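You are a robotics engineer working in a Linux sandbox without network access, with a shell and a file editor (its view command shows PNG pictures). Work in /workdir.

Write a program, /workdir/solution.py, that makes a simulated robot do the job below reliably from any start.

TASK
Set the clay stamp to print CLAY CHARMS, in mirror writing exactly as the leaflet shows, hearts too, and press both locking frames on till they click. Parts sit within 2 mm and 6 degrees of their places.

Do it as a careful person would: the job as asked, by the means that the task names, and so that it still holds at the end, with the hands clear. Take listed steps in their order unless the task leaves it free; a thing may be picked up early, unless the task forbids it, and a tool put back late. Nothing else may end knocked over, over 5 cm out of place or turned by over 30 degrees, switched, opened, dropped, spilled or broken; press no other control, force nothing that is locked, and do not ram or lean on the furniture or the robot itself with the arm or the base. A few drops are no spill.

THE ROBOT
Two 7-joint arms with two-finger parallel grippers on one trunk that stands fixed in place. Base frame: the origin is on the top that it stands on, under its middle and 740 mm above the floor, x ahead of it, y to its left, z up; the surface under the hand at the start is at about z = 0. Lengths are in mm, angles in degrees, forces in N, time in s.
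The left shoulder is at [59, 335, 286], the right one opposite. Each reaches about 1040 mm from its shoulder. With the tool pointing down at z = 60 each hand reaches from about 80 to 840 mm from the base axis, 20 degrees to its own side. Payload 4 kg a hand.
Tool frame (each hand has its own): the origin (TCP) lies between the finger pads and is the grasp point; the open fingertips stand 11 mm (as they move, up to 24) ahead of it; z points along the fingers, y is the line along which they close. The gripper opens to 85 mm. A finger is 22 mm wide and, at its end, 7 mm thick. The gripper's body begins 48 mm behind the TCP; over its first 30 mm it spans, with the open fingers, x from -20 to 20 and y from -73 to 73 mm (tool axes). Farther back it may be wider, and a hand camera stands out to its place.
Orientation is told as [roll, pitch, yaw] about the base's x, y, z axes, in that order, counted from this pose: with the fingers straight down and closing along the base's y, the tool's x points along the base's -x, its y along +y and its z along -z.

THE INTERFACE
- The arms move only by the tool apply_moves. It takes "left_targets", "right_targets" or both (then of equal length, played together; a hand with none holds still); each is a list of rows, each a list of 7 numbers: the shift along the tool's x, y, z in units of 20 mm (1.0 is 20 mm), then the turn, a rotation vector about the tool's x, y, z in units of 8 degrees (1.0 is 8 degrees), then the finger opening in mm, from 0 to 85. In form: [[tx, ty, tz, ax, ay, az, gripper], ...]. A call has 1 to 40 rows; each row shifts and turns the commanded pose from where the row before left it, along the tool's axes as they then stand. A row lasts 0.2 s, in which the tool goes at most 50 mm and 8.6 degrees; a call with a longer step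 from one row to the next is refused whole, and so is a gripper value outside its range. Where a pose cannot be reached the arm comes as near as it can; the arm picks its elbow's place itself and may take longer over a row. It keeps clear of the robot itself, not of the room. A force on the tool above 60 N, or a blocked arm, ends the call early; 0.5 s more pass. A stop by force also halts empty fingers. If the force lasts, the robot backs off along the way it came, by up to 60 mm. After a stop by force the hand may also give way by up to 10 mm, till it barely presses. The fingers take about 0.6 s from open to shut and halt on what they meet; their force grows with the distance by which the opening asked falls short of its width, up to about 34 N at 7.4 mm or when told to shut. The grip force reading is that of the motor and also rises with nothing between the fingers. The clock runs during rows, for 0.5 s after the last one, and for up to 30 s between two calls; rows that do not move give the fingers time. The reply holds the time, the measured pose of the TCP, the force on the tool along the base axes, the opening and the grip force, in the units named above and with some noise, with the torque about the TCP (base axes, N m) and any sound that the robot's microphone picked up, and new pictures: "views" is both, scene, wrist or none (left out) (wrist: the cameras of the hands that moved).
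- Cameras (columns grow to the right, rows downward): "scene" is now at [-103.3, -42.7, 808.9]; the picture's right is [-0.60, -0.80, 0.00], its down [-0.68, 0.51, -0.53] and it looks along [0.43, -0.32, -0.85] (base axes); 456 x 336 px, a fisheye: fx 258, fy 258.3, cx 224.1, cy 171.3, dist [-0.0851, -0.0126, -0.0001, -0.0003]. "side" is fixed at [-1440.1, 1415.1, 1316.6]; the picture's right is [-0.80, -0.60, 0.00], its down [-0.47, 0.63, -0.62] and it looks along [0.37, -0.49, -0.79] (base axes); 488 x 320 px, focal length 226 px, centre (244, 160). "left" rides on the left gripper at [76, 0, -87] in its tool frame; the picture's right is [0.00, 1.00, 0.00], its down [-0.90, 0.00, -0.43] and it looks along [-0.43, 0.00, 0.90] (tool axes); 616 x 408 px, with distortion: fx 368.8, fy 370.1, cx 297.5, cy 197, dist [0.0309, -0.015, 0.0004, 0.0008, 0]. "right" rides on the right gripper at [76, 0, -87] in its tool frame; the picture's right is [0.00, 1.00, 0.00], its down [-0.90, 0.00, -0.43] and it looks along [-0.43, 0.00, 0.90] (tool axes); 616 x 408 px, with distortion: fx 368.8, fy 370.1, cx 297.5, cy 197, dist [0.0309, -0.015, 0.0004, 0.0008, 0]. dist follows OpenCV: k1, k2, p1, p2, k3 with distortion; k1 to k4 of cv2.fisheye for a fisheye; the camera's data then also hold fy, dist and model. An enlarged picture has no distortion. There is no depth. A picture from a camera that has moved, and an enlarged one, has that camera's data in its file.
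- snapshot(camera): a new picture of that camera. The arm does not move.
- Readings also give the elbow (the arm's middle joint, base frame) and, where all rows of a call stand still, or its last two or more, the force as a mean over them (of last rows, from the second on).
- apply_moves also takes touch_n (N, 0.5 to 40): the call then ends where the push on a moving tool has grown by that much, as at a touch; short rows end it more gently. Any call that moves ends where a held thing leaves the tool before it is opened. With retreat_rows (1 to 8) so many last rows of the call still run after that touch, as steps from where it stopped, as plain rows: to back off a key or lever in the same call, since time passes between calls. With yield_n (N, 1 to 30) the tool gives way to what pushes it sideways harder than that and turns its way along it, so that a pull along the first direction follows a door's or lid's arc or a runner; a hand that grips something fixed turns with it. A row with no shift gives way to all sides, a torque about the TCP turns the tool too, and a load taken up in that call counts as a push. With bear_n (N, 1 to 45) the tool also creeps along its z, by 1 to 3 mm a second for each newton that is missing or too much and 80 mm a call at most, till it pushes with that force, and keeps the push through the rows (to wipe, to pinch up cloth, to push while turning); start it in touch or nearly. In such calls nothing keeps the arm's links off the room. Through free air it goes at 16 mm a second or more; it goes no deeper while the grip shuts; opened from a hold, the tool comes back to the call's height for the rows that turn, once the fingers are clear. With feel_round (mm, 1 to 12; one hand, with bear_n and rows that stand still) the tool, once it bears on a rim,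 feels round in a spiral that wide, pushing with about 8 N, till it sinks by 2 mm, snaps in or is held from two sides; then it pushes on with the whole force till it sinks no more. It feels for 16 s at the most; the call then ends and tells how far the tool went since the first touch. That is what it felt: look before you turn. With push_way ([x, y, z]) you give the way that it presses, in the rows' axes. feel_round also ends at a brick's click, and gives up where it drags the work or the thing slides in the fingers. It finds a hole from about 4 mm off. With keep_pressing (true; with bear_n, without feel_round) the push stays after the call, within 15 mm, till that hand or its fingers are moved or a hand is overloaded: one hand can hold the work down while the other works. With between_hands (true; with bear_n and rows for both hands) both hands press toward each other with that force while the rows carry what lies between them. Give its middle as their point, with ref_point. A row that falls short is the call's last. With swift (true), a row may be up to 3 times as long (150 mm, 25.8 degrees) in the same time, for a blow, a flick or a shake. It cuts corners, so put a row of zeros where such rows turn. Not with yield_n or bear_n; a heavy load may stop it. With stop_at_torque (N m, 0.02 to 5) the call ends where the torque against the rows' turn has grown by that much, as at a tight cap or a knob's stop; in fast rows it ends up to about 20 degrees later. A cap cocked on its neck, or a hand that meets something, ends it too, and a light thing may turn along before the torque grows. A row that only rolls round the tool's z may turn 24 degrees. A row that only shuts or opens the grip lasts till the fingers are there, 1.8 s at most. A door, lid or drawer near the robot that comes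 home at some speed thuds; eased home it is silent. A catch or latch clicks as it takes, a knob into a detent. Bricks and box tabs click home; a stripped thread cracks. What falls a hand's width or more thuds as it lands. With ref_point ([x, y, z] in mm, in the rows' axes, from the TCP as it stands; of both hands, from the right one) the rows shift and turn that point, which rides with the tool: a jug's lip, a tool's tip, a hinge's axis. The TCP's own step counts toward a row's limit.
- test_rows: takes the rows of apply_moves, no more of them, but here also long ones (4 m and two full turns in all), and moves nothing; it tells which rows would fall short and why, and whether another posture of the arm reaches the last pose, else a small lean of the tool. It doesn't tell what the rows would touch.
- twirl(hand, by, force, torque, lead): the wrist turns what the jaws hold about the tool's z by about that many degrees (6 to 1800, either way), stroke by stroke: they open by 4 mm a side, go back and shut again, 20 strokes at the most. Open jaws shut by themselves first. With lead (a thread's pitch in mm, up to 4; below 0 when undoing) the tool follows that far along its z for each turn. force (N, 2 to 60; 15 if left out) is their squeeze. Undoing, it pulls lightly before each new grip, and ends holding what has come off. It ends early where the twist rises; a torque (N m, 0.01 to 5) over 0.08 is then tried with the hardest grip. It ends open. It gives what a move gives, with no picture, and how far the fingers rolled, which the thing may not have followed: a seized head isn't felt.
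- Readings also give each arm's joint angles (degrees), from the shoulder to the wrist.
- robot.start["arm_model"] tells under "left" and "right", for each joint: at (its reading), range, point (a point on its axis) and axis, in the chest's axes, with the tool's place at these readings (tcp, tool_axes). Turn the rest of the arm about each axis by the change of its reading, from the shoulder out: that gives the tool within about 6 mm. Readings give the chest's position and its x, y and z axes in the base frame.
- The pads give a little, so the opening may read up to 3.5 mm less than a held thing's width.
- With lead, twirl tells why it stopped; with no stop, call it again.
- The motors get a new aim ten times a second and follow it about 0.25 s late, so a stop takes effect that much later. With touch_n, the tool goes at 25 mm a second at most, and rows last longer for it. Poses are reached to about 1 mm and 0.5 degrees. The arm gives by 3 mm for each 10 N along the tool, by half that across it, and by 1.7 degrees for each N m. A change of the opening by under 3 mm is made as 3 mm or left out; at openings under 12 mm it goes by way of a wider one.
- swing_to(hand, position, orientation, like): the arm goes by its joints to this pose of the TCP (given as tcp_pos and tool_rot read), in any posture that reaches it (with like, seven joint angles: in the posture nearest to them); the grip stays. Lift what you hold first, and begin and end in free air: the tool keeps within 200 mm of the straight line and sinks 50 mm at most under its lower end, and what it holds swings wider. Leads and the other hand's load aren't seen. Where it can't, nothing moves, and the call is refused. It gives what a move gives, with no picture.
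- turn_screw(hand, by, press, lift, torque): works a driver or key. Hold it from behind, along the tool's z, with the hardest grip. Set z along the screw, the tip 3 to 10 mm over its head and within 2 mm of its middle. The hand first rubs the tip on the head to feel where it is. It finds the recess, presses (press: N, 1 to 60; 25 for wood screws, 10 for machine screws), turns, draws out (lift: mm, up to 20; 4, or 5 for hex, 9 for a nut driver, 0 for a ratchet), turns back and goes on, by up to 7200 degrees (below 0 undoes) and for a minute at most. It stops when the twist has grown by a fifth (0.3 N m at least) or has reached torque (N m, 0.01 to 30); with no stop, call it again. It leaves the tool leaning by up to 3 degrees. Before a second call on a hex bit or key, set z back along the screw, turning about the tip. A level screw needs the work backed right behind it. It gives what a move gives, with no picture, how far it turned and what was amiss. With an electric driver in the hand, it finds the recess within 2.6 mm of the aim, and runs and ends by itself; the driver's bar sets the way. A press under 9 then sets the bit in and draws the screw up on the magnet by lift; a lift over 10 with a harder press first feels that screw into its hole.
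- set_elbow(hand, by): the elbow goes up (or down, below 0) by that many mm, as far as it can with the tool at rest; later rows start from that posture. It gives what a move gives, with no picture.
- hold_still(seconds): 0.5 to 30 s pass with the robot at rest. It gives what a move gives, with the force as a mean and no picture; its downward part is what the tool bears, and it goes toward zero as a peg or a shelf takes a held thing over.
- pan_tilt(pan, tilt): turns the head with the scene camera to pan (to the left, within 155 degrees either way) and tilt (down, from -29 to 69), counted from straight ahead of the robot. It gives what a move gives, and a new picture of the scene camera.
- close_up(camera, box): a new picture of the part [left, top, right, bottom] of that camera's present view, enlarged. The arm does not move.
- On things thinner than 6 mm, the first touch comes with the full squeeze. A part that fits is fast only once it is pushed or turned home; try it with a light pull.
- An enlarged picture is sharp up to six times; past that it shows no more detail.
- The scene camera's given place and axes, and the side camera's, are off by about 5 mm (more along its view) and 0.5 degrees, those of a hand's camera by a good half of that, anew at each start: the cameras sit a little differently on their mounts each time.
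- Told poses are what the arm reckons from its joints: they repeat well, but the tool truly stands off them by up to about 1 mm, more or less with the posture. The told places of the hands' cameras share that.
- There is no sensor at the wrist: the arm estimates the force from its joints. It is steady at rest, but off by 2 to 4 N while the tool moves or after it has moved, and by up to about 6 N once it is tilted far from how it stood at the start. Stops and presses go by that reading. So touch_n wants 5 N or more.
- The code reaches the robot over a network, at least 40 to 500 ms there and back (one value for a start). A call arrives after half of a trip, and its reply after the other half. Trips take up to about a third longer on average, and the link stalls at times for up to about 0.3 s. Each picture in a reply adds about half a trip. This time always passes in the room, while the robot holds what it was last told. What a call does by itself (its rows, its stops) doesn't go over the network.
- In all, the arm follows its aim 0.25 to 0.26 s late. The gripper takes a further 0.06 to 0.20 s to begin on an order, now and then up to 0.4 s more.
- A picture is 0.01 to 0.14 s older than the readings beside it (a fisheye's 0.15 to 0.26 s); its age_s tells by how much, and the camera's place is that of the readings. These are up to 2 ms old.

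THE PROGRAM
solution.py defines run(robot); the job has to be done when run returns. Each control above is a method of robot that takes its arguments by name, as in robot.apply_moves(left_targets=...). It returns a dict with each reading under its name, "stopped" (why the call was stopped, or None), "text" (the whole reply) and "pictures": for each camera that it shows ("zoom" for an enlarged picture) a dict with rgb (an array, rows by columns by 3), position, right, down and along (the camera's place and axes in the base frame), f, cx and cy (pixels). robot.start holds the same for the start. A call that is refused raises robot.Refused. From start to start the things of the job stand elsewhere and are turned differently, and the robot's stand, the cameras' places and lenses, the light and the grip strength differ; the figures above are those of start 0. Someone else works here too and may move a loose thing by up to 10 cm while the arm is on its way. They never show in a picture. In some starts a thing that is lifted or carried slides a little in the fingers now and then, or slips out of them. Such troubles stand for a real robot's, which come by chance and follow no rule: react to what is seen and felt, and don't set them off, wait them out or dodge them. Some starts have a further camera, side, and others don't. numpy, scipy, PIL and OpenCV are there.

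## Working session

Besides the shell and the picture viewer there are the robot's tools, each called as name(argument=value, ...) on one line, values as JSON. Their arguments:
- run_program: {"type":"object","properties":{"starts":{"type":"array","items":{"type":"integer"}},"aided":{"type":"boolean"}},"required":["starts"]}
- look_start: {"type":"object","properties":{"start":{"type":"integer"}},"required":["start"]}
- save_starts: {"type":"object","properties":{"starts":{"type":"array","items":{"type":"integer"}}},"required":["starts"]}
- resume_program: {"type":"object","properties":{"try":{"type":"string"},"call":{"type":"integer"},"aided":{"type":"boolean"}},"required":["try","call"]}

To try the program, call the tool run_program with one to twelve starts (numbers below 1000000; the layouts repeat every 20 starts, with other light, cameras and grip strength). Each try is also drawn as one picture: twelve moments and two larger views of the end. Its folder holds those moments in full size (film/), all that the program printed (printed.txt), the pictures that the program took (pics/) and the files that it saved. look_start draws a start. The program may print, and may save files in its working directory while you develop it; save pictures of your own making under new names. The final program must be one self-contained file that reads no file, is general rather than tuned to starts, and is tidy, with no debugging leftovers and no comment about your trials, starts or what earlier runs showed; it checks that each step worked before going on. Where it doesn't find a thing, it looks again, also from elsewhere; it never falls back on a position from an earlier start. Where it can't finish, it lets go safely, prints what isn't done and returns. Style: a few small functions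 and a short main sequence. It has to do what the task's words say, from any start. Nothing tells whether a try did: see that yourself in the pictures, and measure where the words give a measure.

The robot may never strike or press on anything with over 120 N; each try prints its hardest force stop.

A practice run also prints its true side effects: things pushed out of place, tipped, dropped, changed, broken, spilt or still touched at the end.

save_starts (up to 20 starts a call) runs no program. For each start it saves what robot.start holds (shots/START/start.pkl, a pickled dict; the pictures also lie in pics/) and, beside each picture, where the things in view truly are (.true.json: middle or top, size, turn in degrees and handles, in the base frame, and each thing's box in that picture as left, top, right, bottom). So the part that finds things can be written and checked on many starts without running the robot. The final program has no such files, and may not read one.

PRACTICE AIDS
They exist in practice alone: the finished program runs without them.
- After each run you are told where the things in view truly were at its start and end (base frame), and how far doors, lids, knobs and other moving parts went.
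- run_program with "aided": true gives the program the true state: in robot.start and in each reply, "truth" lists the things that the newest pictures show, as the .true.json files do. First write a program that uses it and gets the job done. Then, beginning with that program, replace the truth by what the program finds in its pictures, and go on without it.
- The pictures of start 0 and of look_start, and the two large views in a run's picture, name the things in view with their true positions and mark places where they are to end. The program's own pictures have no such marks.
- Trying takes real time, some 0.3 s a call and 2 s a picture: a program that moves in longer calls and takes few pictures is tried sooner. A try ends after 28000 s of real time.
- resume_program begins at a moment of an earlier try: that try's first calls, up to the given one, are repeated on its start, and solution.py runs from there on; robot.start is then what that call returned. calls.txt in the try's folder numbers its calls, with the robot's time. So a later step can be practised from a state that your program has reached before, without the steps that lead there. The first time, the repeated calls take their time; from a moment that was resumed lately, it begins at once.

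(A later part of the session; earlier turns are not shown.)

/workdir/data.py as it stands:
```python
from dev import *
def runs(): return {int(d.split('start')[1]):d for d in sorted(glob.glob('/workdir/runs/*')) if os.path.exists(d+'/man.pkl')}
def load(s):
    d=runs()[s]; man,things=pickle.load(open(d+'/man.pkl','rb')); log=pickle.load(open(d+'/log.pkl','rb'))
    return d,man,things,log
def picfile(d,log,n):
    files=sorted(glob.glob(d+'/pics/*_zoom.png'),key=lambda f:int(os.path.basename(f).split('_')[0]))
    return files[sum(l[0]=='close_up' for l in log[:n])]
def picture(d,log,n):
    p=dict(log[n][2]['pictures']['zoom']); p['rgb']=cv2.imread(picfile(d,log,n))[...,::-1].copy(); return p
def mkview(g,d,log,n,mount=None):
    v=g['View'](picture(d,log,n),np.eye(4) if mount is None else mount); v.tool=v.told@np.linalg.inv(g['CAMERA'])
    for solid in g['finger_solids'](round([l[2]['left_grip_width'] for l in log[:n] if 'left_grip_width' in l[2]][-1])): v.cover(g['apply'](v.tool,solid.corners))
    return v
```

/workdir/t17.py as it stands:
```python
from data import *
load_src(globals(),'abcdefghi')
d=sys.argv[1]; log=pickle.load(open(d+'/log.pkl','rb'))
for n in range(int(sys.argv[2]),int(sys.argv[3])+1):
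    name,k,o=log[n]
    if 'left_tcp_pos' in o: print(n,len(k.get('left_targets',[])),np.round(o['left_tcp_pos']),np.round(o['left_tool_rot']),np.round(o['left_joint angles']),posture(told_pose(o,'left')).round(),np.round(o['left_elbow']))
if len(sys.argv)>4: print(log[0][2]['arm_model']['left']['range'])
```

run_program(starts=[0,1,2,3,4,5,14,18,19])

```text
start 0: the program ran to its end; ended at 985 s after 507 calls; force stops 0; side effects: none; picture: runs/017_start0/film.png
truly, at the start (base frame, mm): steel stamp plate middle [470.0, -40.0, 22.0], turned -180.0 degrees; heart stamp middle [694.0, 41.0, 23.0], turned -82.0 degrees; letter c stamp middle [290.0, 147.0, 10.0], turned 149.0 degrees; letter l stamp middle [122.0, -9.0, 23.0], turned 156.0 degrees; letter a stamp middle [605.0, 52.0, 23.0], turned 2.0 degrees; letter y stamp middle [747.0, -132.0, 23.0], turned -66.0 degrees; heart stamp middle [365.0, 119.0, 23.0], turned -111.0 degrees; letter c stamp middle [201.0, -92.0, 23.0], turned 50.0 degrees; letter h stamp middle [839.0, 18.0, 23.0], turned -67.0 degrees; letter a stamp middle [646.0, -122.0, 23.0], turned -77.0 degrees; letter r stamp middle [168.0, 21.0, 23.0], turned 29.0 degrees; letter m stamp middle [683.0, -3.0, 23.0], turned 125.0 degrees; letter s stamp middle [183.0, 65.0, 23.0], turned -50.0 degrees; locking frame middle [470.0, -145.0, 14.0], turned -180.0 degrees; locking frame middle [491.0, 60.0, 14.0], turned -10.0 degrees; stamp ware board middle [470.0, -30.0, 5.0], turned -180.0 degrees
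truly, at the end (base frame, mm): steel stamp plate middle [470.0, -40.0, 22.0], turned 180.0 degrees; heart stamp middle [412.0, -66.0, 31.0], turned -179.0 degrees; letter a stamp middle [482.0, -66.0, 31.0], turned 180.0 degrees; letter y stamp middle [505.0, -66.0, 31.0], turned 180.0 degrees; heart stamp middle [529.0, -66.0, 31.0], turned 180.0 degrees; letter h stamp middle [435.0, -14.0, 31.0], turned 0.0 degrees; letter a stamp middle [459.0, -14.0, 31.0], turned -180.0 degrees; letter r stamp middle [482.0, -14.0, 31.0], turned 180.0 degrees; letter m stamp middle [506.0, -14.0, 31.0], turned 180.0 degrees; letter s stamp middle [529.0, -14.0, 31.0], turned 0.0 degrees; locking frame middle [470.0, -145.0, 14.0], turned -180.0 degrees; locking frame middle [491.0, 60.0, 14.0], turned -10.0 degrees; stamp ware board middle [470.0, -30.0, 5.0], turned -180.0 degrees; letter e stamp middle [690.0, -100.0, 23.0], turned 171.0 degrees; letter t stamp middle [250.0, -100.0, 23.0], turned -6.0 degrees; clay stamp leaflet middle [861.0, -299.0, 133.0], turned 179.0 degrees
Looking again: a stamp no longer sits in its pocket
Looking again: the grip missed
Looking again: the grip missed
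Looking again: the grip missed
Looking again: the grip missed
Looking again: a stamp is not where it was
Not done: the stamp S in row 2, pocket 1
Not done: the frame of row 1
Not done: the frame of row 2
calls 508 pics 159 sim 985 real 1303

start 1: the program crashed; ended at 879 s after 486 calls; force stops 0; side effects: none; picture: runs/017_start1/film.png
truly, at the start (base frame, mm): steel stamp plate middle [471.0, -43.0, 22.0], turned -180.0 degrees; heart stamp middle [692.0, 4.0, 23.0], turned 23.0 degrees; letter c stamp middle [350.0, 78.0, 23.0], turned -133.0 degrees; letter l stamp middle [293.0, 133.0, 18.0], turned -21.0 degrees; letter y stamp middle [739.0, -32.0, 23.0], turned -160.0 degrees; heart stamp middle [145.0, 52.0, 23.0], turned 145.0 degrees; letter c stamp middle [212.0, -147.0, 23.0], turned 115.0 degrees; letter h stamp middle [749.0, 17.0, 23.0], turned -159.0 degrees; letter a stamp middle [595.0, -92.0, 23.0], turned -36.0 degrees; letter r stamp middle [262.0, 74.0, 23.0], turned 92.0 degrees; letter m stamp middle [590.0, -23.0, 23.0], turned -9.0 degrees; letter s stamp middle [280.0, -163.0, 23.0], turned 111.0 degrees; locking frame middle [437.0, -177.0, 14.0], turned 165.0 degrees; locking frame middle [470.0, 67.0, 14.0], turned -180.0 degrees; letter t stamp middle [251.0, -104.0, 23.0], turned -6.0 degrees; stamp ware board middle [471.0, -33.0, 5.0], turned -180.0 degrees
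truly, at the end (base frame, mm): steel stamp plate middle [472.0, -44.0, 22.0], turned -180.0 degrees; heart stamp middle [530.0, -70.0, 31.0], turned -180.0 degrees; letter c stamp middle [436.0, -70.0, 31.0], turned 180.0 degrees; letter y stamp middle [507.0, -70.0, 31.0], turned -180.0 degrees; letter h stamp middle [436.0, -18.0, 31.0], turned -179.0 degrees; letter a stamp middle [483.0, -70.0, 31.0], turned -180.0 degrees; letter m stamp middle [507.0, -18.0, 31.0], turned 180.0 degrees; letter s stamp middle [610.0, 181.0, 16.0], turned -153.0 degrees; locking frame middle [438.0, -178.0, 14.0], turned 165.0 degrees; locking frame middle [470.0, 67.0, 14.0], turned -180.0 degrees; stamp ware board middle [471.0, -33.0, 5.0], turned -180.0 degrees; letter e stamp middle [691.0, -102.0, 23.0], turned 171.0 degrees; letter t stamp middle [251.0, -104.0, 23.0], turned -6.0 degrees; clay stamp leaflet middle [860.0, -305.0, 133.0], turned -180.0 degrees
Looking again: a stamp no longer sits in its pocket
Looking again: the grip missed
Looking again: what the hand holds can't be made out
Looking again: the grip missed
Looking again: a stamp is not where it was
Looking again: what the hand holds can't be made out
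calls 487 pics 153 sim 879 real 1236
Traceback (most recent call last):
  File "solution.py", line 1371, in run
    try: _run(REC)
         ~~~~^^^^^
  File "solution.py", line 1306, in run
    let_go(bench.hand)
    ~~~~~~^^^^^^^^^^^^
  File "solution.py", line 1339, in g
    try: r=f(*a,**k)
           ~^^^^^^^^
  File "solution.py", line 1096, in let_go
    hand.hover(hand.load.origin)
    ~~~~~~~~~~^^^^^^^^^^^^^^^^^^
  File "solution.py", line 494, in hover
    self.travel(pulled_in(self.lifted(goal)), opening)
    ~~~~~~~~~~~^^^^^^^^^^^^^^^^^^^^^^^^^^^^^^^^^^^^^^^
  File "solution.py", line 490, in travel
    self.glide(self.route(goal))
    ~~~~~~~~~~^^^^^^^^^^^^^^^^^^
  File "solution.py", line 424, in glide
    raise Trouble(self.reply["stopped"] or "a pose was out of reach")
<run_path>.Trouble: stopped in row 6 (left hand): the held thing left the tool; the commanded pose is now the measured one

start 2: the program ran to its end; ended at 1003 s after 617 calls; force stops 0; side effects: none; picture: runs/017_start2/film.png
truly, at the start (base frame, mm): steel stamp plate middle [470.0, -40.0, 22.0], turned -180.0 degrees; heart stamp middle [661.0, -7.0, 23.0], turned -103.0 degrees; letter c stamp middle [135.0, -46.0, 23.0], turned -8.0 degrees; letter l stamp middle [294.0, -179.0, 23.0], turned 30.0 degrees; letter a stamp middle [598.0, -5.0, 23.0], turned 151.0 degrees; letter y stamp middle [744.0, -149.0, 23.0], turned 167.0 degrees; heart stamp middle [270.0, 83.0, 23.0], turned -94.0 degrees; letter c stamp middle [230.0, -38.0, 23.0], turned 145.0 degrees; letter h stamp middle [805.0, 16.0, 23.0], turned -18.0 degrees; letter a stamp middle [639.0, -60.0, 23.0], turned 16.0 degrees; letter r stamp middle [186.0, -145.0, 23.0], turned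 18.0 degrees; letter m stamp middle [586.0, -53.0, 23.0], turned 77.0 degrees; letter s stamp middle [401.0, -123.0, 23.0], turned -79.0 degrees; locking frame middle [535.0, -184.0, 13.0], turned 158.0 degrees; locking frame middle [470.0, 70.0, 14.0], turned -180.0 degrees; stamp ware board middle [470.0, -30.0, 5.0], turned -180.0 degrees
truly, at the end (base frame, mm): steel stamp plate middle [471.0, -41.0, 22.0], turned 180.0 degrees; heart stamp middle [529.0, -67.0, 31.0], turned 180.0 degrees; letter c stamp middle [412.0, -15.0, 31.0], turned 180.0 degrees; letter a stamp middle [482.0, -67.0, 31.0], turned -180.0 degrees; letter h stamp middle [435.0, -15.0, 31.0], turned 0.0 degrees; letter a stamp middle [459.0, -15.0, 31.0], turned -180.0 degrees; letter r stamp middle [482.0, -15.0, 31.0], turned -180.0 degrees; letter m stamp middle [506.0, -15.0, 31.0], turned -180.0 degrees; letter s stamp middle [529.0, -15.0, 31.0], turned 0.0 degrees; locking frame middle [471.0, -67.0, 32.0], turned 180.0 degrees; locking frame middle [471.0, -15.0, 32.0], turned -180.0 degrees; stamp ware board middle [470.0, -30.0, 5.0], turned -180.0 degrees; letter t stamp middle [250.0, -100.0, 23.0], turned -6.0 degrees
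Looking again: stopped in row 3 (left hand): the held thing left the tool; the commanded pose is now the measured one
Looking again: a stamp no longer sits in its pocket
Looking again: the grip missed
Looking again: the grip missed
Looking again: stopped in row 3 (left hand): the held thing left the tool; the commanded pose is now the measured one
Looking again: a stamp no longer sits in its pocket
Not done: the stamp C in row 2, pocket 6
Not done: the frame of row 2
calls 618 pics 228 sim 1003 real 1405

start 3: the program ran to its end; ended at 1131 s after 632 calls; force stops 0; side effects: none; picture: runs/017_start3/film.png
truly, at the start (base frame, mm): steel stamp plate middle [520.0, -40.0, 22.0], turned -180.0 degrees; heart stamp middle [734.0, 18.0, 23.0], turned 167.0 degrees; letter c stamp middle [241.0, -74.0, 23.0], turned 136.0 degrees; letter l stamp middle [200.0, 22.0, 23.0], turned -52.0 degrees; letter a stamp middle [638.0, -7.0, 23.0], turned -67.0 degrees; letter y stamp middle [659.0, -164.0, 23.0], turned -80.0 degrees; heart stamp middle [339.0, -89.0, 23.0], turned 148.0 degrees; letter c stamp middle [160.0, 73.0, 23.0], turned 39.0 degrees; letter h stamp middle [894.0, 37.0, 23.0], turned 87.0 degrees; letter a stamp middle [695.0, -88.0, 23.0], turned 75.0 degrees; letter r stamp middle [350.0, -37.0, 23.0], turned 75.0 degrees; letter m stamp middle [712.0, 61.0, 23.0], turned 38.0 degrees; letter s stamp middle [465.0, 119.0, 23.0], turned -25.0 degrees; locking frame middle [462.0, -155.0, 14.0], turned 8.0 degrees; locking frame middle [520.0, 70.0, 14.0], turned -180.0 degrees; letter t stamp middle [300.0, -100.0, 23.0], turned -6.0 degrees
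truly, at the end (base frame, mm): steel stamp plate middle [521.0, -41.0, 22.0], turned 180.0 degrees; heart stamp middle [462.0, -67.0, 31.0], turned 180.0 degrees; letter c stamp middle [486.0, -67.0, 31.0], turned 180.0 degrees; letter l stamp middle [509.0, -67.0, 31.0], turned -180.0 degrees; letter a stamp middle [533.0, -67.0, 31.0], turned 179.0 degrees; letter y stamp middle [557.0, -67.0, 31.0], turned 180.0 degrees; heart stamp middle [580.0, -67.0, 31.0], turned 180.0 degrees; letter c stamp middle [463.0, -15.0, 31.0], turned 180.0 degrees; letter h stamp middle [486.0, -15.0, 31.0], turned 180.0 degrees; letter a stamp middle [509.0, -15.0, 31.0], turned 179.0 degrees; letter r stamp middle [533.0, -15.0, 31.0], turned 180.0 degrees; letter m stamp middle [557.0, -15.0, 31.0], turned 180.0 degrees; letter s stamp middle [580.0, -15.0, 31.0], turned 0.0 degrees; locking frame middle [521.0, -67.0, 32.0], turned 0.0 degrees; locking frame middle [521.0, -15.0, 32.0], turned 180.0 degrees; stamp ware board middle [520.0, -30.0, 5.0], turned -180.0 degrees
Looking again: a part won't go into its place
Looking again: a stamp no longer sits in its pocket
Looking again: the grip missed
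Looking again: stopped in row 2 (left hand): the held thing left the tool; the commanded pose is now the measured one
Looking again: a frame can't be reached
Looking again: stopped in row 3 (left hand): the held thing left the tool; the commanded pose is now the measured one
Not done: the frame of row 2
calls 633 pics 226 sim 1131 real 1590

start 4: the program ran to its end; ended at 806 s after 499 calls; force stops 0; side effects: none; picture: runs/017_start4/film.png
truly, at the start (base frame, mm): steel stamp plate middle [470.0, -40.0, 22.0], turned 180.0 degrees; heart stamp middle [690.0, 22.0, 23.0], turned -164.0 degrees; letter c stamp middle [300.0, -95.0, 23.0], turned 38.0 degrees; letter l stamp middle [128.0, 75.0, 23.0], turned -122.0 degrees; letter a stamp middle [667.0, -52.0, 23.0], turned 115.0 degrees; letter y stamp middle [773.0, -171.0, 23.0], turned 4.0 degrees; heart stamp middle [170.0, -105.0, 23.0], turned -134.0 degrees; letter c stamp middle [129.0, -35.0, 23.0], turned -138.0 degrees; letter h stamp middle [772.0, 51.0, 23.0], turned -160.0 degrees; letter a stamp middle [616.0, -75.0, 23.0], turned 0.0 degrees; letter r stamp middle [308.0, 81.0, 23.0], turned -144.0 degrees; letter m stamp middle [652.0, 9.0, 23.0], turned -174.0 degrees; letter s stamp middle [330.0, 31.0, 23.0], turned -147.0 degrees; locking frame middle [475.0, -189.0, 13.0], turned 156.0 degrees; locking frame middle [470.0, 70.0, 14.0], turned -180.0 degrees; stamp ware board middle [470.0, -30.0, 5.0], turned 180.0 degrees
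truly, at the end (base frame, mm): steel stamp plate middle [470.0, -40.0, 22.0], turned -180.0 degrees; heart stamp middle [529.0, -66.0, 31.0], turned 180.0 degrees; letter y stamp middle [505.0, -67.0, 31.0], turned 179.0 degrees; letter h stamp middle [435.0, -14.0, 31.0], turned 179.0 degrees; letter a stamp middle [482.0, -66.0, 31.0], turned 180.0 degrees; letter r stamp middle [482.0, -14.0, 31.0], turned -180.0 degrees; letter m stamp middle [505.0, -15.0, 31.0], turned 179.0 degrees; letter s stamp middle [529.0, -14.0, 31.0], turned 180.0 degrees; locking frame middle [470.0, -66.0, 32.0], turned 180.0 degrees; locking frame middle [470.0, 70.0, 14.0], turned -180.0 degrees; stamp ware board middle [470.0, -30.0, 5.0], turned -180.0 degrees; letter t stamp middle [250.0, -100.0, 23.0], turned -6.0 degrees; clay stamp leaflet middle [860.0, -305.0, 133.0], turned -180.0 degrees; order ware board middle [810.0, 95.0, -233.0], turned 180.0 degrees
Looking again: a stamp no longer sits in its pocket
Looking again: a stamp is not where it was
Looking again: the grip missed
Looking again: the grip missed
Looking again: the grip missed
Looking again: the grip missed
Not done: the stamp S in row 2, pocket 1
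Not done: the stamp C in row 2, pocket 6
Not done: the frame of row 2
calls 500 pics 168 sim 806 real 1156

start 5: the program ran to its end; ended at 980 s after 549 calls; force stops 0; side effects: none; picture: runs/017_start5/film.png
truly, at the start (base frame, mm): steel stamp plate middle [473.0, -36.0, 22.0], turned -179.0 degrees; heart stamp middle [678.0, 15.0, 23.0], turned 124.0 degrees; letter c stamp middle [297.0, -157.0, 23.0], turned 60.0 degrees; letter l stamp middle [184.0, 42.0, 23.0], turned -104.0 degrees; letter a stamp middle [623.0, -2.0, 23.0], turned 105.0 degrees; letter y stamp middle [811.0, -89.0, 23.0], turned 45.0 degrees; heart stamp middle [188.0, -27.0, 23.0], turned 148.0 degrees; letter c stamp middle [184.0, -122.0, 23.0], turned 70.0 degrees; letter h stamp middle [814.0, 50.0, 23.0], turned 27.0 degrees; letter a stamp middle [660.0, -44.0, 23.0], turned -38.0 degrees; letter r stamp middle [451.0, 122.0, 23.0], turned -128.0 degrees; letter m stamp middle [676.0, 74.0, 23.0], turned 140.0 degrees; letter s stamp middle [279.0, 116.0, 23.0], turned 22.0 degrees; locking frame middle [440.0, -185.0, 13.0], turned 53.0 degrees; locking frame middle [471.0, 74.0, 14.0], turned -179.0 degrees; letter t stamp middle [255.0, -101.0, 23.0], turned -5.0 degrees
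truly, at the end (base frame, mm): steel stamp plate middle [474.0, -36.0, 22.0], turned -179.0 degrees; heart stamp middle [533.0, -61.0, 31.0], turned -179.0 degrees; letter c stamp middle [440.0, -62.0, 31.0], turned -179.0 degrees; letter l stamp middle [463.0, -62.0, 31.0], turned -179.0 degrees; letter a stamp middle [487.0, -62.0, 31.0], turned -179.0 degrees; letter y stamp middle [510.0, -61.0, 31.0], turned -179.0 degrees; heart stamp middle [416.0, -63.0, 31.0], turned -178.0 degrees; letter c stamp middle [415.0, -11.0, 31.0], turned -179.0 degrees; letter h stamp middle [439.0, -10.0, 31.0], turned 1.0 degrees; letter a stamp middle [462.0, -10.0, 31.0], turned -179.0 degrees; letter r stamp middle [486.0, -9.0, 31.0], turned -179.0 degrees; letter m stamp middle [509.0, -9.0, 31.0], turned -179.0 degrees; locking frame middle [475.0, -62.0, 32.0], turned 1.0 degrees; locking frame middle [471.0, 74.0, 14.0], turned -179.0 degrees; stamp ware board middle [473.0, -26.0, 5.0], turned -179.0 degrees; letter t stamp middle [255.0, -101.0, 23.0], turned -5.0 degrees
Looking again: a stamp doesn't sit in its pocket
Looking again: a stamp is not where it was
Looking again: a stamp is not where it was
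Looking again: stopped in row 2 (left hand): the held thing left the tool; the commanded pose is now the measured one
Looking again: a frame can't be reached
Looking again: a frame is stuck
Not done: the frame of row 1
Not done: the frame of row 2
calls 550 pics 184 sim 980 real 1326

start 14: the program crashed; ended at 362 s after 216 calls; force stops 0; side effects: st heart5 is still touched; picture: runs/017_start14/film.png
truly, at the start (base frame, mm): steel stamp plate middle [495.0, -49.0, 22.0], turned 10.0 degrees; heart stamp middle [670.0, 51.0, 23.0], turned 4.0 degrees; letter c stamp middle [361.0, -10.0, 23.0], turned -4.0 degrees; letter l stamp middle [160.0, -92.0, 23.0], turned 0.0 degrees; letter a stamp middle [639.0, -125.0, 23.0], turned -105.0 degrees; letter y stamp middle [794.0, -156.0, 23.0], turned -158.0 degrees; heart stamp middle [383.0, 151.0, 12.0], turned 13.0 degrees; letter c stamp middle [210.0, -12.0, 23.0], turned -53.0 degrees; letter h stamp middle [839.0, 60.0, 23.0], turned -153.0 degrees; letter a stamp middle [687.0, -55.0, 23.0], turned 52.0 degrees; letter r stamp middle [434.0, 117.0, 23.0], turned -176.0 degrees; letter m stamp middle [602.0, 69.0, 23.0], turned -10.0 degrees; letter s stamp middle [142.0, -16.0, 23.0], turned 139.0 degrees; locking frame middle [470.0, -145.0, 14.0], turned -180.0 degrees; locking frame middle [470.0, 70.0, 14.0], turned -180.0 degrees; stamp ware board middle [470.0, -30.0, 5.0], turned -180.0 degrees
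truly, at the end (base frame, mm): steel stamp plate middle [495.0, -49.0, 22.0], turned 10.0 degrees; heart stamp middle [558.0, -64.0, 31.0], turned -170.0 degrees; letter c stamp middle [465.0, -81.0, 31.0], turned -170.0 degrees; letter a stamp middle [511.0, -72.0, 31.0], turned -169.0 degrees; heart stamp middle [357.0, 53.0, 628.0], turned -41.0 degrees; letter c stamp middle [210.0, -12.0, 23.0], turned -53.0 degrees; letter h stamp middle [839.0, 60.0, 23.0], turned -153.0 degrees; letter r stamp middle [434.0, 117.0, 23.0], turned -176.0 degrees; letter m stamp middle [602.0, 69.0, 23.0], turned -10.0 degrees; letter s stamp middle [142.0, -16.0, 23.0], turned 139.0 degrees; locking frame middle [470.0, -145.0, 14.0], turned -180.0 degrees; locking frame middle [470.0, 70.0, 14.0], turned -180.0 degrees
Looking again: it found no way there; nothing moved
Looking again: it found no way there; nothing moved
Looking again: it found no way there; nothing moved
Looking again: it found no way there; nothing moved
Looking again: it found no way there; nothing moved
Looking again: it found no way there; nothing moved
calls 217 pics 54 sim 362 real 480
Traceback (most recent call last):
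  File "solution.py", line 1371, in run
    try: _run(REC)
         ~~~~^^^^^
  File "solution.py", line 1306, in run
    let_go(bench.hand)
    ~~~~~~^^^^^^^^^^^^
  File "solution.py", line 1339, in g
    try: r=f(*a,**k)
           ~^^^^^^^^
  File "solution.py", line 1096, in let_go
    hand.hover(hand.load.origin)
    ~~~~~~~~~~^^^^^^^^^^^^^^^^^^
  File "solution.py", line 494, in hover
    self.travel(pulled_in(self.lifted(goal)), opening)
    ~~~~~~~~~~~^^^^^^^^^^^^^^^^^^^^^^^^^^^^^^^^^^^^^^^
  File "solution.py", line 490, in travel
    self.glide(self.route(goal))
    ~~~~~~~~~~^^^^^^^^^^^^^^^^^^
  File "solution.py", line 422, in glide
    self.mind_posture()
    ~~~~~~~~~~~~~~~~~^^
  File "solution.py", line 438, in mind_posture
    self.read(self.robot.swing_to(hand="left", position=high[:3, 3].tolist(), orientation=told_angles(high),
              ~~~~~~~~~~~~~~~~~~~^^^^^^^^^^^^^^^^^^^^^^^^^^^^^^^^^^^^^^^^^^^^^^^^^^^^^^^^^^^^^^^^^^^^^^^^^^^
  File "solution.py", line 1319, in call
    try: o=getattr(s.r,name)(**k)
           ~~~~~~~~~~~~~~~~~^^^^^
Refused: it found no way there; nothing moved

start 18: the program crashed; ended at 371 s after 217 calls; force stops 0; side effects: st y4 is still touched; picture: runs/017_start18/film.png
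truly, at the start (base frame, mm): steel stamp plate middle [545.0, -26.0, 22.0], turned -6.0 degrees; heart stamp middle [728.0, 32.0, 23.0], turned -94.0 degrees; letter c stamp middle [202.0, 34.0, 23.0], turned 9.0 degrees; letter l stamp middle [140.0, -16.0, 23.0], turned -1.0 degrees; letter a stamp middle [723.0, -50.0, 23.0], turned -155.0 degrees; letter y stamp middle [883.0, -25.0, 23.0], turned -70.0 degrees; heart stamp middle [193.0, -55.0, 23.0], turned 8.0 degrees; letter c stamp middle [365.0, -32.0, 23.0], turned 90.0 degrees; letter h stamp middle [806.0, 72.0, 23.0], turned -166.0 degrees; letter a stamp middle [681.0, -23.0, 23.0], turned -158.0 degrees; letter r stamp middle [384.0, -205.0, 10.0], turned -158.0 degrees; letter m stamp middle [675.0, 40.0, 23.0], turned 0.0 degrees; letter s stamp middle [406.0, -35.0, 23.0], turned 82.0 degrees; locking frame middle [574.0, -178.0, 14.0], turned -31.0 degrees; locking frame middle [520.0, 70.0, 14.0], turned -180.0 degrees; stamp ware board middle [520.0, -30.0, 5.0], turned 180.0 degrees
truly, at the end (base frame, mm): steel stamp plate middle [545.0, -26.0, 22.0], turned -5.0 degrees; heart stamp middle [601.0, -57.0, 31.0], turned 175.0 degrees; letter c stamp middle [202.0, 34.0, 23.0], turned 9.0 degrees; letter l stamp middle [140.0, -16.0, 23.0], turned -1.0 degrees; letter a stamp middle [723.0, -50.0, 23.0], turned -155.0 degrees; letter y stamp middle [783.0, 71.0, 235.0], turned -107.0 degrees; heart stamp middle [193.0, -55.0, 23.0], turned 9.0 degrees; letter c stamp middle [365.0, -32.0, 23.0], turned 90.0 degrees; letter h stamp middle [806.0, 72.0, 23.0], turned -166.0 degrees; letter a stamp middle [681.0, -23.0, 23.0], turned -158.0 degrees; letter m stamp middle [675.0, 40.0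, 23.0], turned 0.0 degrees; letter s stamp middle [406.0, -35.0, 23.0], turned 82.0 degrees; locking frame middle [574.0, -178.0, 14.0], turned -31.0 degrees; locking frame middle [520.0, 70.0, 14.0], turned -180.0 degrees; stamp ware board middle [520.0, -30.0, 5.0], turned -180.0 degrees; clay stamp leaflet middle [913.0, -309.0, 133.0], turned -179.0 degrees
Looking again: stopped in row 4 (left hand): the held thing left the tool; the commanded pose is now the measured one
Looking again: a stamp is not where it was
Looking again: a stamp can't be reached
Looking again: a stamp can't be reached
Looking again: a stamp is not where it was
Looking again: it found no way there; nothing moved
calls 218 pics 92 sim 371 real 495
Traceback (most recent call last):
  File "solution.py", line 1371, in run
    try: _run(REC)
         ~~~~^^^^^
  File "solution.py", line 1306, in run
    let_go(bench.hand)
    ~~~~~~^^^^^^^^^^^^
  File "solution.py", line 1339, in g
    try: r=f(*a,**k)
           ~^^^^^^^^
  File "solution.py", line 1096, in let_go
    hand.hover(hand.load.origin)
    ~~~~~~~~~~^^^^^^^^^^^^^^^^^^
  File "solution.py", line 494, in hover
    self.travel(pulled_in(self.lifted(goal)), opening)
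    ~~~~~~~~~~~^^^^^^^^^^^^^^^^^^^^^^^^^^^^^^^^^^^^^^^
  File "solution.py", line 490, in travel
    self.glide(self.route(goal))
    ~~~~~~~~~~^^^^^^^^^^^^^^^^^^
  File "solution.py", line 422, in glide
    self.mind_posture()
    ~~~~~~~~~~~~~~~~~^^
  File "solution.py", line 438, in mind_posture
    self.read(self.robot.swing_to(hand="left", position=high[:3, 3].tolist(), orientation=told_angles(high),
              ~~~~~~~~~~~~~~~~~~~^^^^^^^^^^^^^^^^^^^^^^^^^^^^^^^^^^^^^^^^^^^^^^^^^^^^^^^^^^^^^^^^^^^^^^^^^^^
  File "solution.py", line 1319, in call
    try: o=getattr(s.r,name)(**k)
           ~~~~~~~~~~~~~~~~~^^^^^
Refused: it found no way there; nothing moved

start 19: the program ran to its end; ended at 1167 s after 588 calls; force stops 0; side effects: none; picture: runs/017_start19/film.png
truly, at the start (base frame, mm): steel stamp plate middle [471.0, -37.0, 22.0], turned -180.0 degrees; heart stamp middle [683.0, -45.0, 23.0], turned -147.0 degrees; letter c stamp middle [124.0, 47.0, 23.0], turned 160.0 degrees; letter l stamp middle [319.0, 152.0, 12.0], turned 11.0 degrees; letter a stamp middle [501.0, -119.0, 23.0], turned 165.0 degrees; letter y stamp middle [747.0, -57.0, 23.0], turned 97.0 degrees; letter c stamp middle [125.0, -54.0, 23.0], turned -43.0 degrees; letter h stamp middle [783.0, 40.0, 23.0], turned -126.0 degrees; letter a stamp middle [626.0, -15.0, 23.0], turned 105.0 degrees; letter r stamp middle [336.0, 35.0, 23.0], turned 169.0 degrees; letter m stamp middle [599.0, 28.0, 23.0], turned 7.0 degrees; letter s stamp middle [212.0, 61.0, 23.0], turned -151.0 degrees; locking frame middle [380.0, -170.0, 14.0], turned 18.0 degrees; locking frame middle [471.0, 73.0, 14.0], turned -180.0 degrees; stamp ware board middle [471.0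, -27.0, 5.0], turned -180.0 degrees; letter t stamp middle [251.0, -97.0, 23.0], turned -6.0 degrees
truly, at the end (base frame, mm): steel stamp plate middle [471.0, -37.0, 22.0], turned 180.0 degrees; heart stamp middle [530.0, -63.0, 31.0], turned -180.0 degrees; letter c stamp middle [412.0, -11.0, 31.0], turned -180.0 degrees; letter y stamp middle [506.0, -63.0, 31.0], turned 180.0 degrees; letter h stamp middle [436.0, -11.0, 31.0], turned -180.0 degrees; letter a stamp middle [459.0, -11.0, 31.0], turned -179.0 degrees; letter r stamp middle [483.0, -11.0, 31.0], turned 180.0 degrees; letter m stamp middle [506.0, -11.0, 31.0], turned -180.0 degrees; locking frame middle [471.0, -63.0, 32.0], turned 0.0 degrees; locking frame middle [471.0, -11.0, 32.0], turned -180.0 degrees; stamp ware board middle [471.0, -27.0, 5.0], turned -180.0 degrees; letter t stamp middle [251.0, -97.0, 23.0], turned -6.0 degrees; letter e stamp middle [691.0, -97.0, 23.0], turned 171.0 degrees
Looking again: a stamp is not where it was
Looking again: stopped in row 3 (left hand): the held thing left the tool; the commanded pose is now the measured one
Looking again: stopped in row 2 (left hand): the held thing left the tool; the commanded pose is now the measured one
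Looking again: the plate is not where it was
Looking again: a frame can't be reached
Looking again: a stamp no longer sits in its pocket
Not done: the stamp S in row 2, pocket 1
Not done: the frame of row 2
calls 589 pics 220 sim 1166 real 1502
```

```bash
cd /workdir; grep -n "TROUBLE\|UNFLIP\|REFUSED" runs/017_start0/detail.txt | cut -c1-150; awk '/inspect/{f=1} f' runs/017_start0/detail.txt | head -32 | cut -c1-250; grep -B13 -m1 inspect runs/017_start0/detail.txt | awk '{printf "%s %s %s; ",$2,$5,$6}'
```

```text
190:#420 p122 794s TROUBLE in take the grip missed
196:#440 p129 834s TROUBLE in take the grip missed
203:#461 p137 878s TROUBLE in take the grip missed
216:#490 p151 947s TROUBLE in take the grip missed
222:#506 p159 980s TROUBLE in set_stamp a stamp is not where it was
#387 p107 710s inspect ({(1, 0)}, set())
#400 p112 735s examine 1 None q0.43
#401 p113 735s examine 1 None q0.43
#403 p114 750s examine 1 ('S', '(529.2 -8.1 27.0 h-0.3 t0.0)') q0.88
#406 p115 755s examine 1 None q0.39
#407 p116 755s examine 1 None q0.43
#408 p117 755s examine 1 None q0.52
#409 p118 755s examine 1 None q0.36
#410 p119 755s examine 1 None q0.45
#411 p120 755s examine 1 None q0.42
#411 p120 755s survey plate (470.2 -38.2 9.0 h179.9 t0.0) stamps T(250,-99) E(691,-98) S(529,-8) frames ['(491.2 61.4 8.9 h-9.7 t0.5)', '(469.5 -143.4 8.7 h-0.7 t0.8)'] leaflet [ 648. -204.]
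#411 p120 755s plan_stamp (1, 0) S direct=True cost 0.4 open 31 lean 0 -> (529.0 -12.3 17.0 h-0.1 t0.0)
#416 p122 785s examine 2 ('S', '(531.0 -13.1 28.0 h179.9 t4.2)') q0.66
#416 p122 785s plan_stamp (1, 0) S direct=True cost 0.3 open 31 lean 4 -> (529.0 -12.3 17.0 h179.9 t0.0)
#420 p122 794s TROUBLE in take the grip missed
#432 p127 818s examine 1 ('S', '(529.9 -14.3 27.0 h-0.2 t0.0)') q0.89
#432 p127 818s survey plate (470.8 -38.4 9.0 h179.9 t0.0) stamps T(250,-99) E(691,-98) S(530,-14) frames ['(470.3 -143.6 8.8 h0.2 t0.5)', '(491.3 61.7 8.7 h-9.7 t0.4)'] leaflet [ 648. -204.]
#432 p127 818s plan_stamp (1, 0) S direct=True cost 0.3 open 31 lean 0 -> (529.6 -12.5 17.0 h-0.1 t0.0)
#436 p129 825s examine 2 ('S', '(531.3 -13.6 27.0 h179.8 t0.0)') q0.66
#436 p129 825s plan_stamp (1, 0) S direct=True cost 0.1 open 31 lean 0 -> (529.6 -12.5 17.0 h179.9 t0.0)
#440 p129 834s TROUBLE in take the grip missed
#450 p134 849s examine 1 None q0.32
#452 p135 861s examine 1 ('S', '(530.2 -12.9 27.0 h-0.4 t0.0)') q0.92
#452 p135 861s survey plate (470.6 -38.6 9.0 h179.8 t0.0) stamps T(250,-99) E(691,-98) S(530,-13) frames ['(470.0 -143.7 8.7 h0.0 t0.6)', '(491.5 61.5 8.9 h-10.0 t0.5)'] leaflet [ 648. -204.]
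#452 p135 861s plan_stamp (1, 0) S direct=True cost 0.3 open 31 lean 0 -> (529.5 -12.8 17.0 h-0.2 t0.0)
#457 p137 869s examine 2 ('S', '(531.4 -13.6 27.0 h179.7 t0.0)') q0.61
#457 p137 869s plan_stamp (1, 0) S direct=True cost 0.2 open 31 lean 0 -> (529.5 -12.8 17.0 h179.8 t0.0)
#461 p137 878s TROUBLE in take the grip missed
#472 p142 894s examine 1 None q0.43
#473 p143 894s examine 1 None q0.45
#475 p144 909s examine 1 ('S', '(529.3 -8.4 27.0 h-0.4 t0.0)') q0.89
#477 p145 913s examine 1 None q0.38
p95 [-0.5 -0.5; p96 True q0.81; p97 True q0.83; p98 True q0.84; p99 True q0.80; p100 True q0.83; p101 True q0.77; p102 True q0.80; p103 True q0.83; p104 True q0.86; p105 True q0.86; p106 False q0.83; p107 True q0.84; p107 ({(1, 0)},; 
```

```bash
cd /workdir && for s in 2 3 5 19; do echo == $s; grep -B3 -A1 "left the tool" runs/017_start$s/detail.txt | grep -v "TROUBLE\|examine" | cut -c1-170; done
```

```text
== 2
#366 p104 608s lower True off [0.2 0.2 1.1 0.4 0.1 0.1] force [1.2, 0.0, 4.0]
#371 p104 616s    SOUND heard: snap
#371 p104 616s press (32,) moved [ 0.5 -1.  -1.8] force [-8.6, 8.3, 31.1]
#372 p104 616s    stopped: stopped in row 3 (left hand): the held thing left the tool; the commanded pose is now the  [-0.6, 1.4, 0.2]
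--
#588 p211 969s    stopped: stopped in row 7 (left hand): the force on the tool changed by as much as was asked; the c [-0.6, 1.0, 1.8]
#589 p211 971s    SOUND heard: snap
#589 p211 971s press (32,) moved [-0.1 -1.  -1.3] force [-9.8, 6.5, 32.1]
#590 p211 972s    stopped: stopped in row 3 (left hand): the held thing left the tool; the commanded pose is now the  [-1.0, 0.2, 0.7]
#601 p215 988s survey plate (471.8 -42.1 9.0 h-179.8 t0.0) stamps T(252,-100) E(692,-101) frames ['(472.9 -11.6 8.7 h0.8 t1.6)'] leaflet [ 646. -212.]
== 3
#521 p167 971s    stopped: stopped in row 7 (left hand): the force on the tool changed by as much as was asked; the c [1.0, 0.8, 1.4]
#522 p167 972s    SOUND heard: snap
#522 p167 972s press (32,) moved [ 0.5 -1.2 -1.7] force [-7.5, 6.5, 31.3]
#523 p167 973s    stopped: stopped in row 2 (left hand): the held thing left the tool; the commanded pose is now the  [-0.4, -1.8, -0.7]
--
#625 p226 1121s lower True off [ 0.9 -0.1  0.9 -0.1  0.1 -0. ] force [-0.3, 0.5, 5.5]
#630 p226 1129s    SOUND heard: snap
#630 p226 1129s press (32,) moved [ 0.4 -0.7 -1.6] force [-8.5, 4.3, 32.1]
#631 p226 1130s    stopped: stopped in row 3 (left hand): the held thing left the tool; the commanded pose is now the  [-1.4, -1.4, 1.1]
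== 5
#467 p141 848s lower True off [ 0.2 -0.6  1.5 -0.1  0.   0. ] force [1.4, 0.4, 3.5]
#472 p141 856s    SOUND heard: snap
#472 p141 856s press (32,) moved [ 0.3 -0.5 -1.7] force [-6.4, 6.7, 31.9]
#473 p141 857s    stopped: stopped in row 2 (left hand): the held thing left the tool; the commanded pose is now the  [0.4, -1.1, -0.1]
== 19
#427 p135 866s lower True off [ 0.1 -0.1  1.4 -0.1 -0.  -0.1] force [0.8, -1.4, 4.2]
#432 p135 876s    SOUND heard: snap
#432 p135 876s press (32,) moved [ 0.5 -0.8 -1.6] force [-7.0, 5.4, 31.9]
#433 p135 877s    stopped: stopped in row 3 (left hand): the held thing left the tool; the commanded pose is now the  [-0.5, -0.5, 0.6]
#445 p139 901s survey plate (470.5 -37.4 9.0 h180.0 t0.0) stamps T(250,-97) E(690,-97) frames ['(469.8 72.8 9.1 h0.1 t0.8)', '(469.4 -63.5 32.9 h0.1 t1.0)'] leaflet [ 644
--
#505 p171 998s    stopped: stopped in row 7 (left hand): the force on the tool changed by as much as was asked; the c [-0.2, 1.9, 3.1]
#506 p171 1000s    SOUND heard: snap
#506 p171 1000s press (32,) moved [-0.2 -0.6 -1.5] force [-8.2, 7.9, 30.9]
#507 p171 1002s    stopped: stopped in row 2 (left hand): the held thing left the tool; the commanded pose is now the  [1.7, 0.6, 0.5]
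```

```bash
cd /workdir && grep -m1 -B6 REFUSED runs/017_start14/detail.txt | cut -c1-170; n=$(grep -m1 REFUSED runs/017_start14/detail.txt | cut -d' ' -f1 | tr -d '#'); python t17.py runs/017_start14 $((n-14)) $((n+1)); echo; grep -v "examine 1 None" runs/017_start18/detail.txt | sed -n '/survey/,$p' | cut -c1-330 | head -60
```

```text
#185 p51 319s lower True off [ 1.2 -0.6  1.   0.2  0.1 -0.1] force [0.4, -0.5, 2.1]
#189 p52 323s seated True q0.86
#189 p52 323s plan_stamp (0, 5) None direct=False cost 2.4 open 32 lean 41 -> (341.3 7.8 12.5 h120.0 t18.0)
#196 p54 337s examine 2 (None, '(386.6 137.9 14.6 h-167.4 t101.8)') q0.79
#196 p54 337s plan_stamp (0, 5) None direct=False cost 2.3 open 32 lean 42 -> (341.3 7.8 12.5 h120.0 t18.0)
#200 p54 346s take True width 20.0 force [-2.2, -0.6, 1.1]
#204 p54 353s REFUSED swing_to it found no way there; nothing moved
190 11 [463. -21.  98.] [-5.  8. 71.] [32. 39. -9. 93.  0. 41. 70.] [38. 39.  0. 93. -9. 41. 77.] [288. 195. 613.]
191 11 [434.  48.  99.] [ 14.  15. 149.] [ 23.  31.  -5. 115. -34.  24.  36.] [ 27.  31.   0. 115. -38.  25.  40.] [260. 251. 648.]
192 11 [404. 117. 100.] [  29.  -15. -142.] [  2.  29. -10. 130. -75.  26.  18.] [ 10.  29.   0. 130. -78.  30.  20.] [263. 328. 654.]
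193 11 [380. 172. 100.] [  0. -41. -77.] [-11.  32.  -3. 138. -83.  40. -15.] [ -7.  32.   0. 138. -84.  41. -15.] [278. 379. 642.]
195 5 [376. 192.  84.] [  0. -41. -77.] [-14.  36.  -2. 138. -83.  40.  -9.] [-12.  35.   0. 139. -84.  41.  -9.] [295. 395. 629.]
197 5 [376. 187.  55.] [  0. -42. -77.] [-14.  42.  -2. 139. -92.  40.   2.] [-11.  42.   0. 139. -93.  42.   1.] [331. 404. 599.]
198 9 [381. 164.  29.] [  0. -42. -77.] [ -10.   47.   -3.  138. -102.   41.    9.] [  -6.   47.    0.  138. -103.   43.    9.] [364. 388. 571.]
199 2 [381. 164.  29.] [  0. -42. -77.] [ -10.   47.   -3.  139. -102.   41.   10.] [  -6.   47.    0.  139. -103.   43.    9.] [364. 387. 571.]
200 2 [381. 164.  37.] [  0. -42. -77.] [ -10.   46.   -3.  139. -101.   40.    7.] [  -6.   46.    0.  139. -101.   43.    7.] [355. 387. 580.]
201 12 [382. 115.  94.] [  20.  -22. -101.] [  19.   25.   -2.  141. -122.   18.   16.] [  22.   25.    0.  140. -121.   19.   14.] [227. 278. 668.]
202 12 [347.  52.  96.] [  22.   18. -124.] [  91.   31.   37.  130. -150.  -13.   38.] [  64.   28.    0.  128.   66.   28. -177.] [ 62. 108. 643.]
203 2 [347.  52. 176.] [  22.   18. -124.] [  92.   18.   35.  124. -150.  -31.   44.] [  64.   17.    0.  123.   45.   38. -152.] [ 63. 197. 685.]
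205 2 [347.  52. 256.] [  22.   18. -124.] [  92.    8.   32.  116. -151.  -48.   49.] [  64.    9.    0.  115.   34.   51. -137.] [ 65. 267. 702.]

#54 p27 71s survey plate (545.1 -26.2 9.0 h174.5 t0.0) stamps L(140,-14) C(202,36) *(193,-54) None(380,-190) C(366,-30) T(301,-98) S(407,-33) Y(883,-23) A(681,-22) H(806,74) A(723,-49) *(728,33) E(741,-99) M(675,41) frames ['(519.9 71.2 9.3 h-0.1 t0.3)', '(573.9 -176.1 9.2 h-30.8 t0.5)'] leaflet [   0. -214.]
#54 p27 71s plan_stamp (0, 0) * direct=False cost 0.2 open 32 lean 10 -> (650.0 180.0 0.0 h-90.0 t0.0)
#58 p29 92s examine 2 ('*', '(728.6 31.9 9.0 h-94.1 t0.0)') q0.81
#58 p29 92s plan_stamp (0, 0) * direct=False cost 0.1 open 32 lean 10 -> (650.0 180.0 0.0 h-90.0 t0.0)
#62 p29 99s take True width 20.0 force [-0.1, -0.2, -0.1]
#64 p30 102s measure_load [-0.1  0.  -0.1 -0.1  0.1 -0. ] q0.85
#66 p30 107s lower True off [-0.5  0.1  0.7 -0.2 -0.  -0.1] force [0.7, -0.7, 0.5]
#68 p30 110s plan_stamp (0, 0) * direct=True cost 0.3 open 31 lean 0 -> (601.1 -57.6 17.0 h174.5 t0.0)
#73 p32 116s examine 2 ('*', '(649.7 180.4 0.0 h-90.1 t0.0)') q0.82
#73 p32 116s plan_stamp (0, 0) * direct=True cost 0.2 open 31 lean 0 -> (601.1 -57.6 17.0 h174.5 t0.0)
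#77 p32 123s take True width 18.8 force [0.7, -0.9, 0.5]
#78 p32 124s    stopped: stopped in row 4 (left hand): the held thing left the tool; the commanded pose is now the  [-0.3, -0.5, 1.7]
#78 p32 124s TROUBLE in look_at_plate stopped in row 4 (left hand): the held thing left the tool; the commanded pose is now the measured one
#92 p39 149s examine 1 ('*', '(648.2 182.3 0.0 h-90.0 t0.0)') q0.81
#97 p43 152s survey plate (545.3 -24.5 9.0 h174.4 t0.0) stamps L(140,-14) C(202,36) *(193,-54) C(366,-30) T(301,-98) S(407,-33) Y(883,-23) A(681,-22) H(806,74) A(723,-49) E(741,-99) M(675,41) *(648,182) frames ['(520.2 71.1 9.0 h-0.2 t0.3)', '(575.1 -175.7 9.1 h-30.4 t0.7)'] leaflet [   0. -214.]
#97 p43 152s plan_stamp (0, 0) * direct=True cost 0.3 open 31 lean 0 -> (601.2 -56.0 17.0 h174.4 t0.0)
#102 p45 169s examine 2 ('*', '(648.2 180.2 0.0 h-90.2 t0.0)') q0.70
#102 p45 169s plan_stamp (0, 0) * direct=True cost 0.2 open 31 lean 0 -> (601.2 -56.0 17.0 h174.4 t0.0)
#106 p45 176s take True width 18.8 force [0.6, -1.0, -0.1]
#110 p46 183s refit_plate [0.4 1.4 0.1 0. ] q0.64
#112 p47 186s measure_load [0.7 0.2 1.8 0.1 0.1 0. ] q0.85
#112 p47 186s refit_plate [ 0.2  0.1 -0.1  0.2] q0.72
#114 p47 190s    stopped: stopped in row 11 (left hand): the force on the tool changed by as much as was asked; the  [0.7, 0.7, 0.8]
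#115 p47 195s    stopped: stopped in row 5 (left hand): it sank and bears again, or is held from two sides; the comm [0.2, -1.2, 4.0]
#115 p47 195s press (8,) moved [-1.   0.5 -8.4] force [0.2, -1.2, 4.0]
#115 p47 195s lower True off [ 0.8 -0.2  1.6  0.4  0.2 -0.1] force [0.2, -1.2, 4.0]
#119 p48 199s seated True q0.80
#119 p48 199s plan_stamp (0, 1) Y direct=False cost 4.1 open 32 lean 60 -> (665.0 180.0 0.0 h-150.0 t0.0)
#127 p50 214s examine 2 None q0.51
#127 p50 214s TROUBLE in set_stamp a stamp is not where it was
#138 p55 234s examine 1 (None, '(380.1 -190.2 10.2 h-71.6 t90.1)') q0.84
#141 p56 240s examine 1 ('Y', '(883.5 -24.0 9.0 h-70.1 t0.0)') q0.80
#141 p56 240s survey plate (545.2 -25.4 9.0 h174.6 t0.0) stamps L(140,-14) C(202,36) *(193,-54) C(366,-30) T(301,-98) S(407,-33) A(681,-22) H(806,74) A(723,-49) E(741,-99) M(675,41) None(380,-190) Y(883,-24) frames ['(519.9 71.3 9.4 h-0.2 t0.8)', '(574.1 -176.8 9.1 h-30.7 t0.7)'] leaflet [   0. -214.]
#141 p56 240s plan_stamp (0, 1) Y direct=False cost 3.4 open 32 lean 60 -> (665.0 180.0 0.0 h-150.0 t0.0)
#145 p58 246s examine 2 ('Y', '(883.7 -24.8 9.0 h-69.4 t0.0)') q0.77
#145 p58 246s TROUBLE in plan_stamp a stamp can't be reached
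#158 p64 270s examine 1 ('Y', '(883.4 -23.6 9.0 h-69.5 t0.0)') q0.82
#163 p69 270s survey plate (545.2 -25.0 9.0 h174.6 t0.0) stamps L(140,-14) C(202,36) *(193,-54) C(366,-30) T(301,-98) S(407,-33) A(681,-22) H(806,74) A(723,-49) E(741,-99) M(675,41) None(380,-190) Y(883,-24) frames ['(520.0 71.1 9.2 h-0.1 t0.1)', '(574.1 -176.5 9.0 h-30.8 t0.4)'] leaflet [   0. -214.]
#163 p69 270s plan_stamp (0, 1) Y direct=False cost 3.9 open 32 lean 60 -> (665.0 180.0 0.0 h-60.0 t0.0)
#167 p71 285s examine 2 ('Y', '(882.9 -24.8 9.0 h-69.3 t0.0)') q0.84
#167 p71 285s TROUBLE in plan_stamp a stamp can't be reached
#183 p80 311s examine 1 ('Y', '(883.2 -22.7 9.0 h-69.5 t0.0)') q0.75
#185 p82 311s survey plate (545.3 -24.5 9.0 h174.5 t0.0) stamps L(140,-14) C(202,36) *(193,-54) C(366,-30) T(301,-98) S(407,-33) A(681,-22) H(806,74) A(723,-49) E(741,-99) M(675,41) Y(883,-23) frames ['(520.2 70.9 9.0 h-0.2 t0.3)', '(574.9 -175.8 9.0 h-30.4 t0.5)'] leaflet [   0. -214.]
#185 p82 311s plan_stamp (0, 1) Y direct=False cost 3.7 open 32 lean 60 -> (665.0 180.0 0.0 h-150.0 t0.0)
#189 p84 323s examine 2 None q0.51
#189 p84 323s TROUBLE in set_stamp a stamp is not where it was
#201 p89 345s examine 1 (None, '(379.9 -190.4 10.2 h-71.5 t90.0)') q0.82
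#204 p90 351s examine 1 ('Y', '(883.1 -23.5 9.0 h-69.5 t0.0)') q0.81
#204 p90 351s survey plate (545.1 -25.4 9.0 h174.5 t0.0) stamps L(140,-14) C(202,36) *(193,-54) C(366,-30) T(301,-98) S(407,-33) A(681,-22) H(806,74) A(723,-49) E(741,-99) M(675,41) None(380,-190) Y(883,-23) frames ['(519.7 71.2 9.4 h-0.2 t0.7)', '(573.8 -176.8 9.3 h-30.7 t0.5)'] leaflet [   0. -214.]
#204 p90 351s plan_stamp (0, 1) Y direct=False cost 3.9 open 32 lean 60 -> (665.0 180.0 0.0 h-150.0 t0.0)
#208 p92 358s examine 2 ('Y', '(882.7 -24.9 9.0 h-69.5 t0.0)') q0.82
#208 p92 358s plan_stamp (0, 1) Y direct=False cost 4.0 open 32 lean 60 -> (665.0 180.0 0.0 h-150.0 t0.0)
#212 p92 365s take True width 20.0 force [-0.1, -1.1, 0.6]
#215 p92 370s REFUSED swing_to it found no way there; nothing moved
#217 p92 371s REFUSED swing_to it found no way there; nothing moved
```

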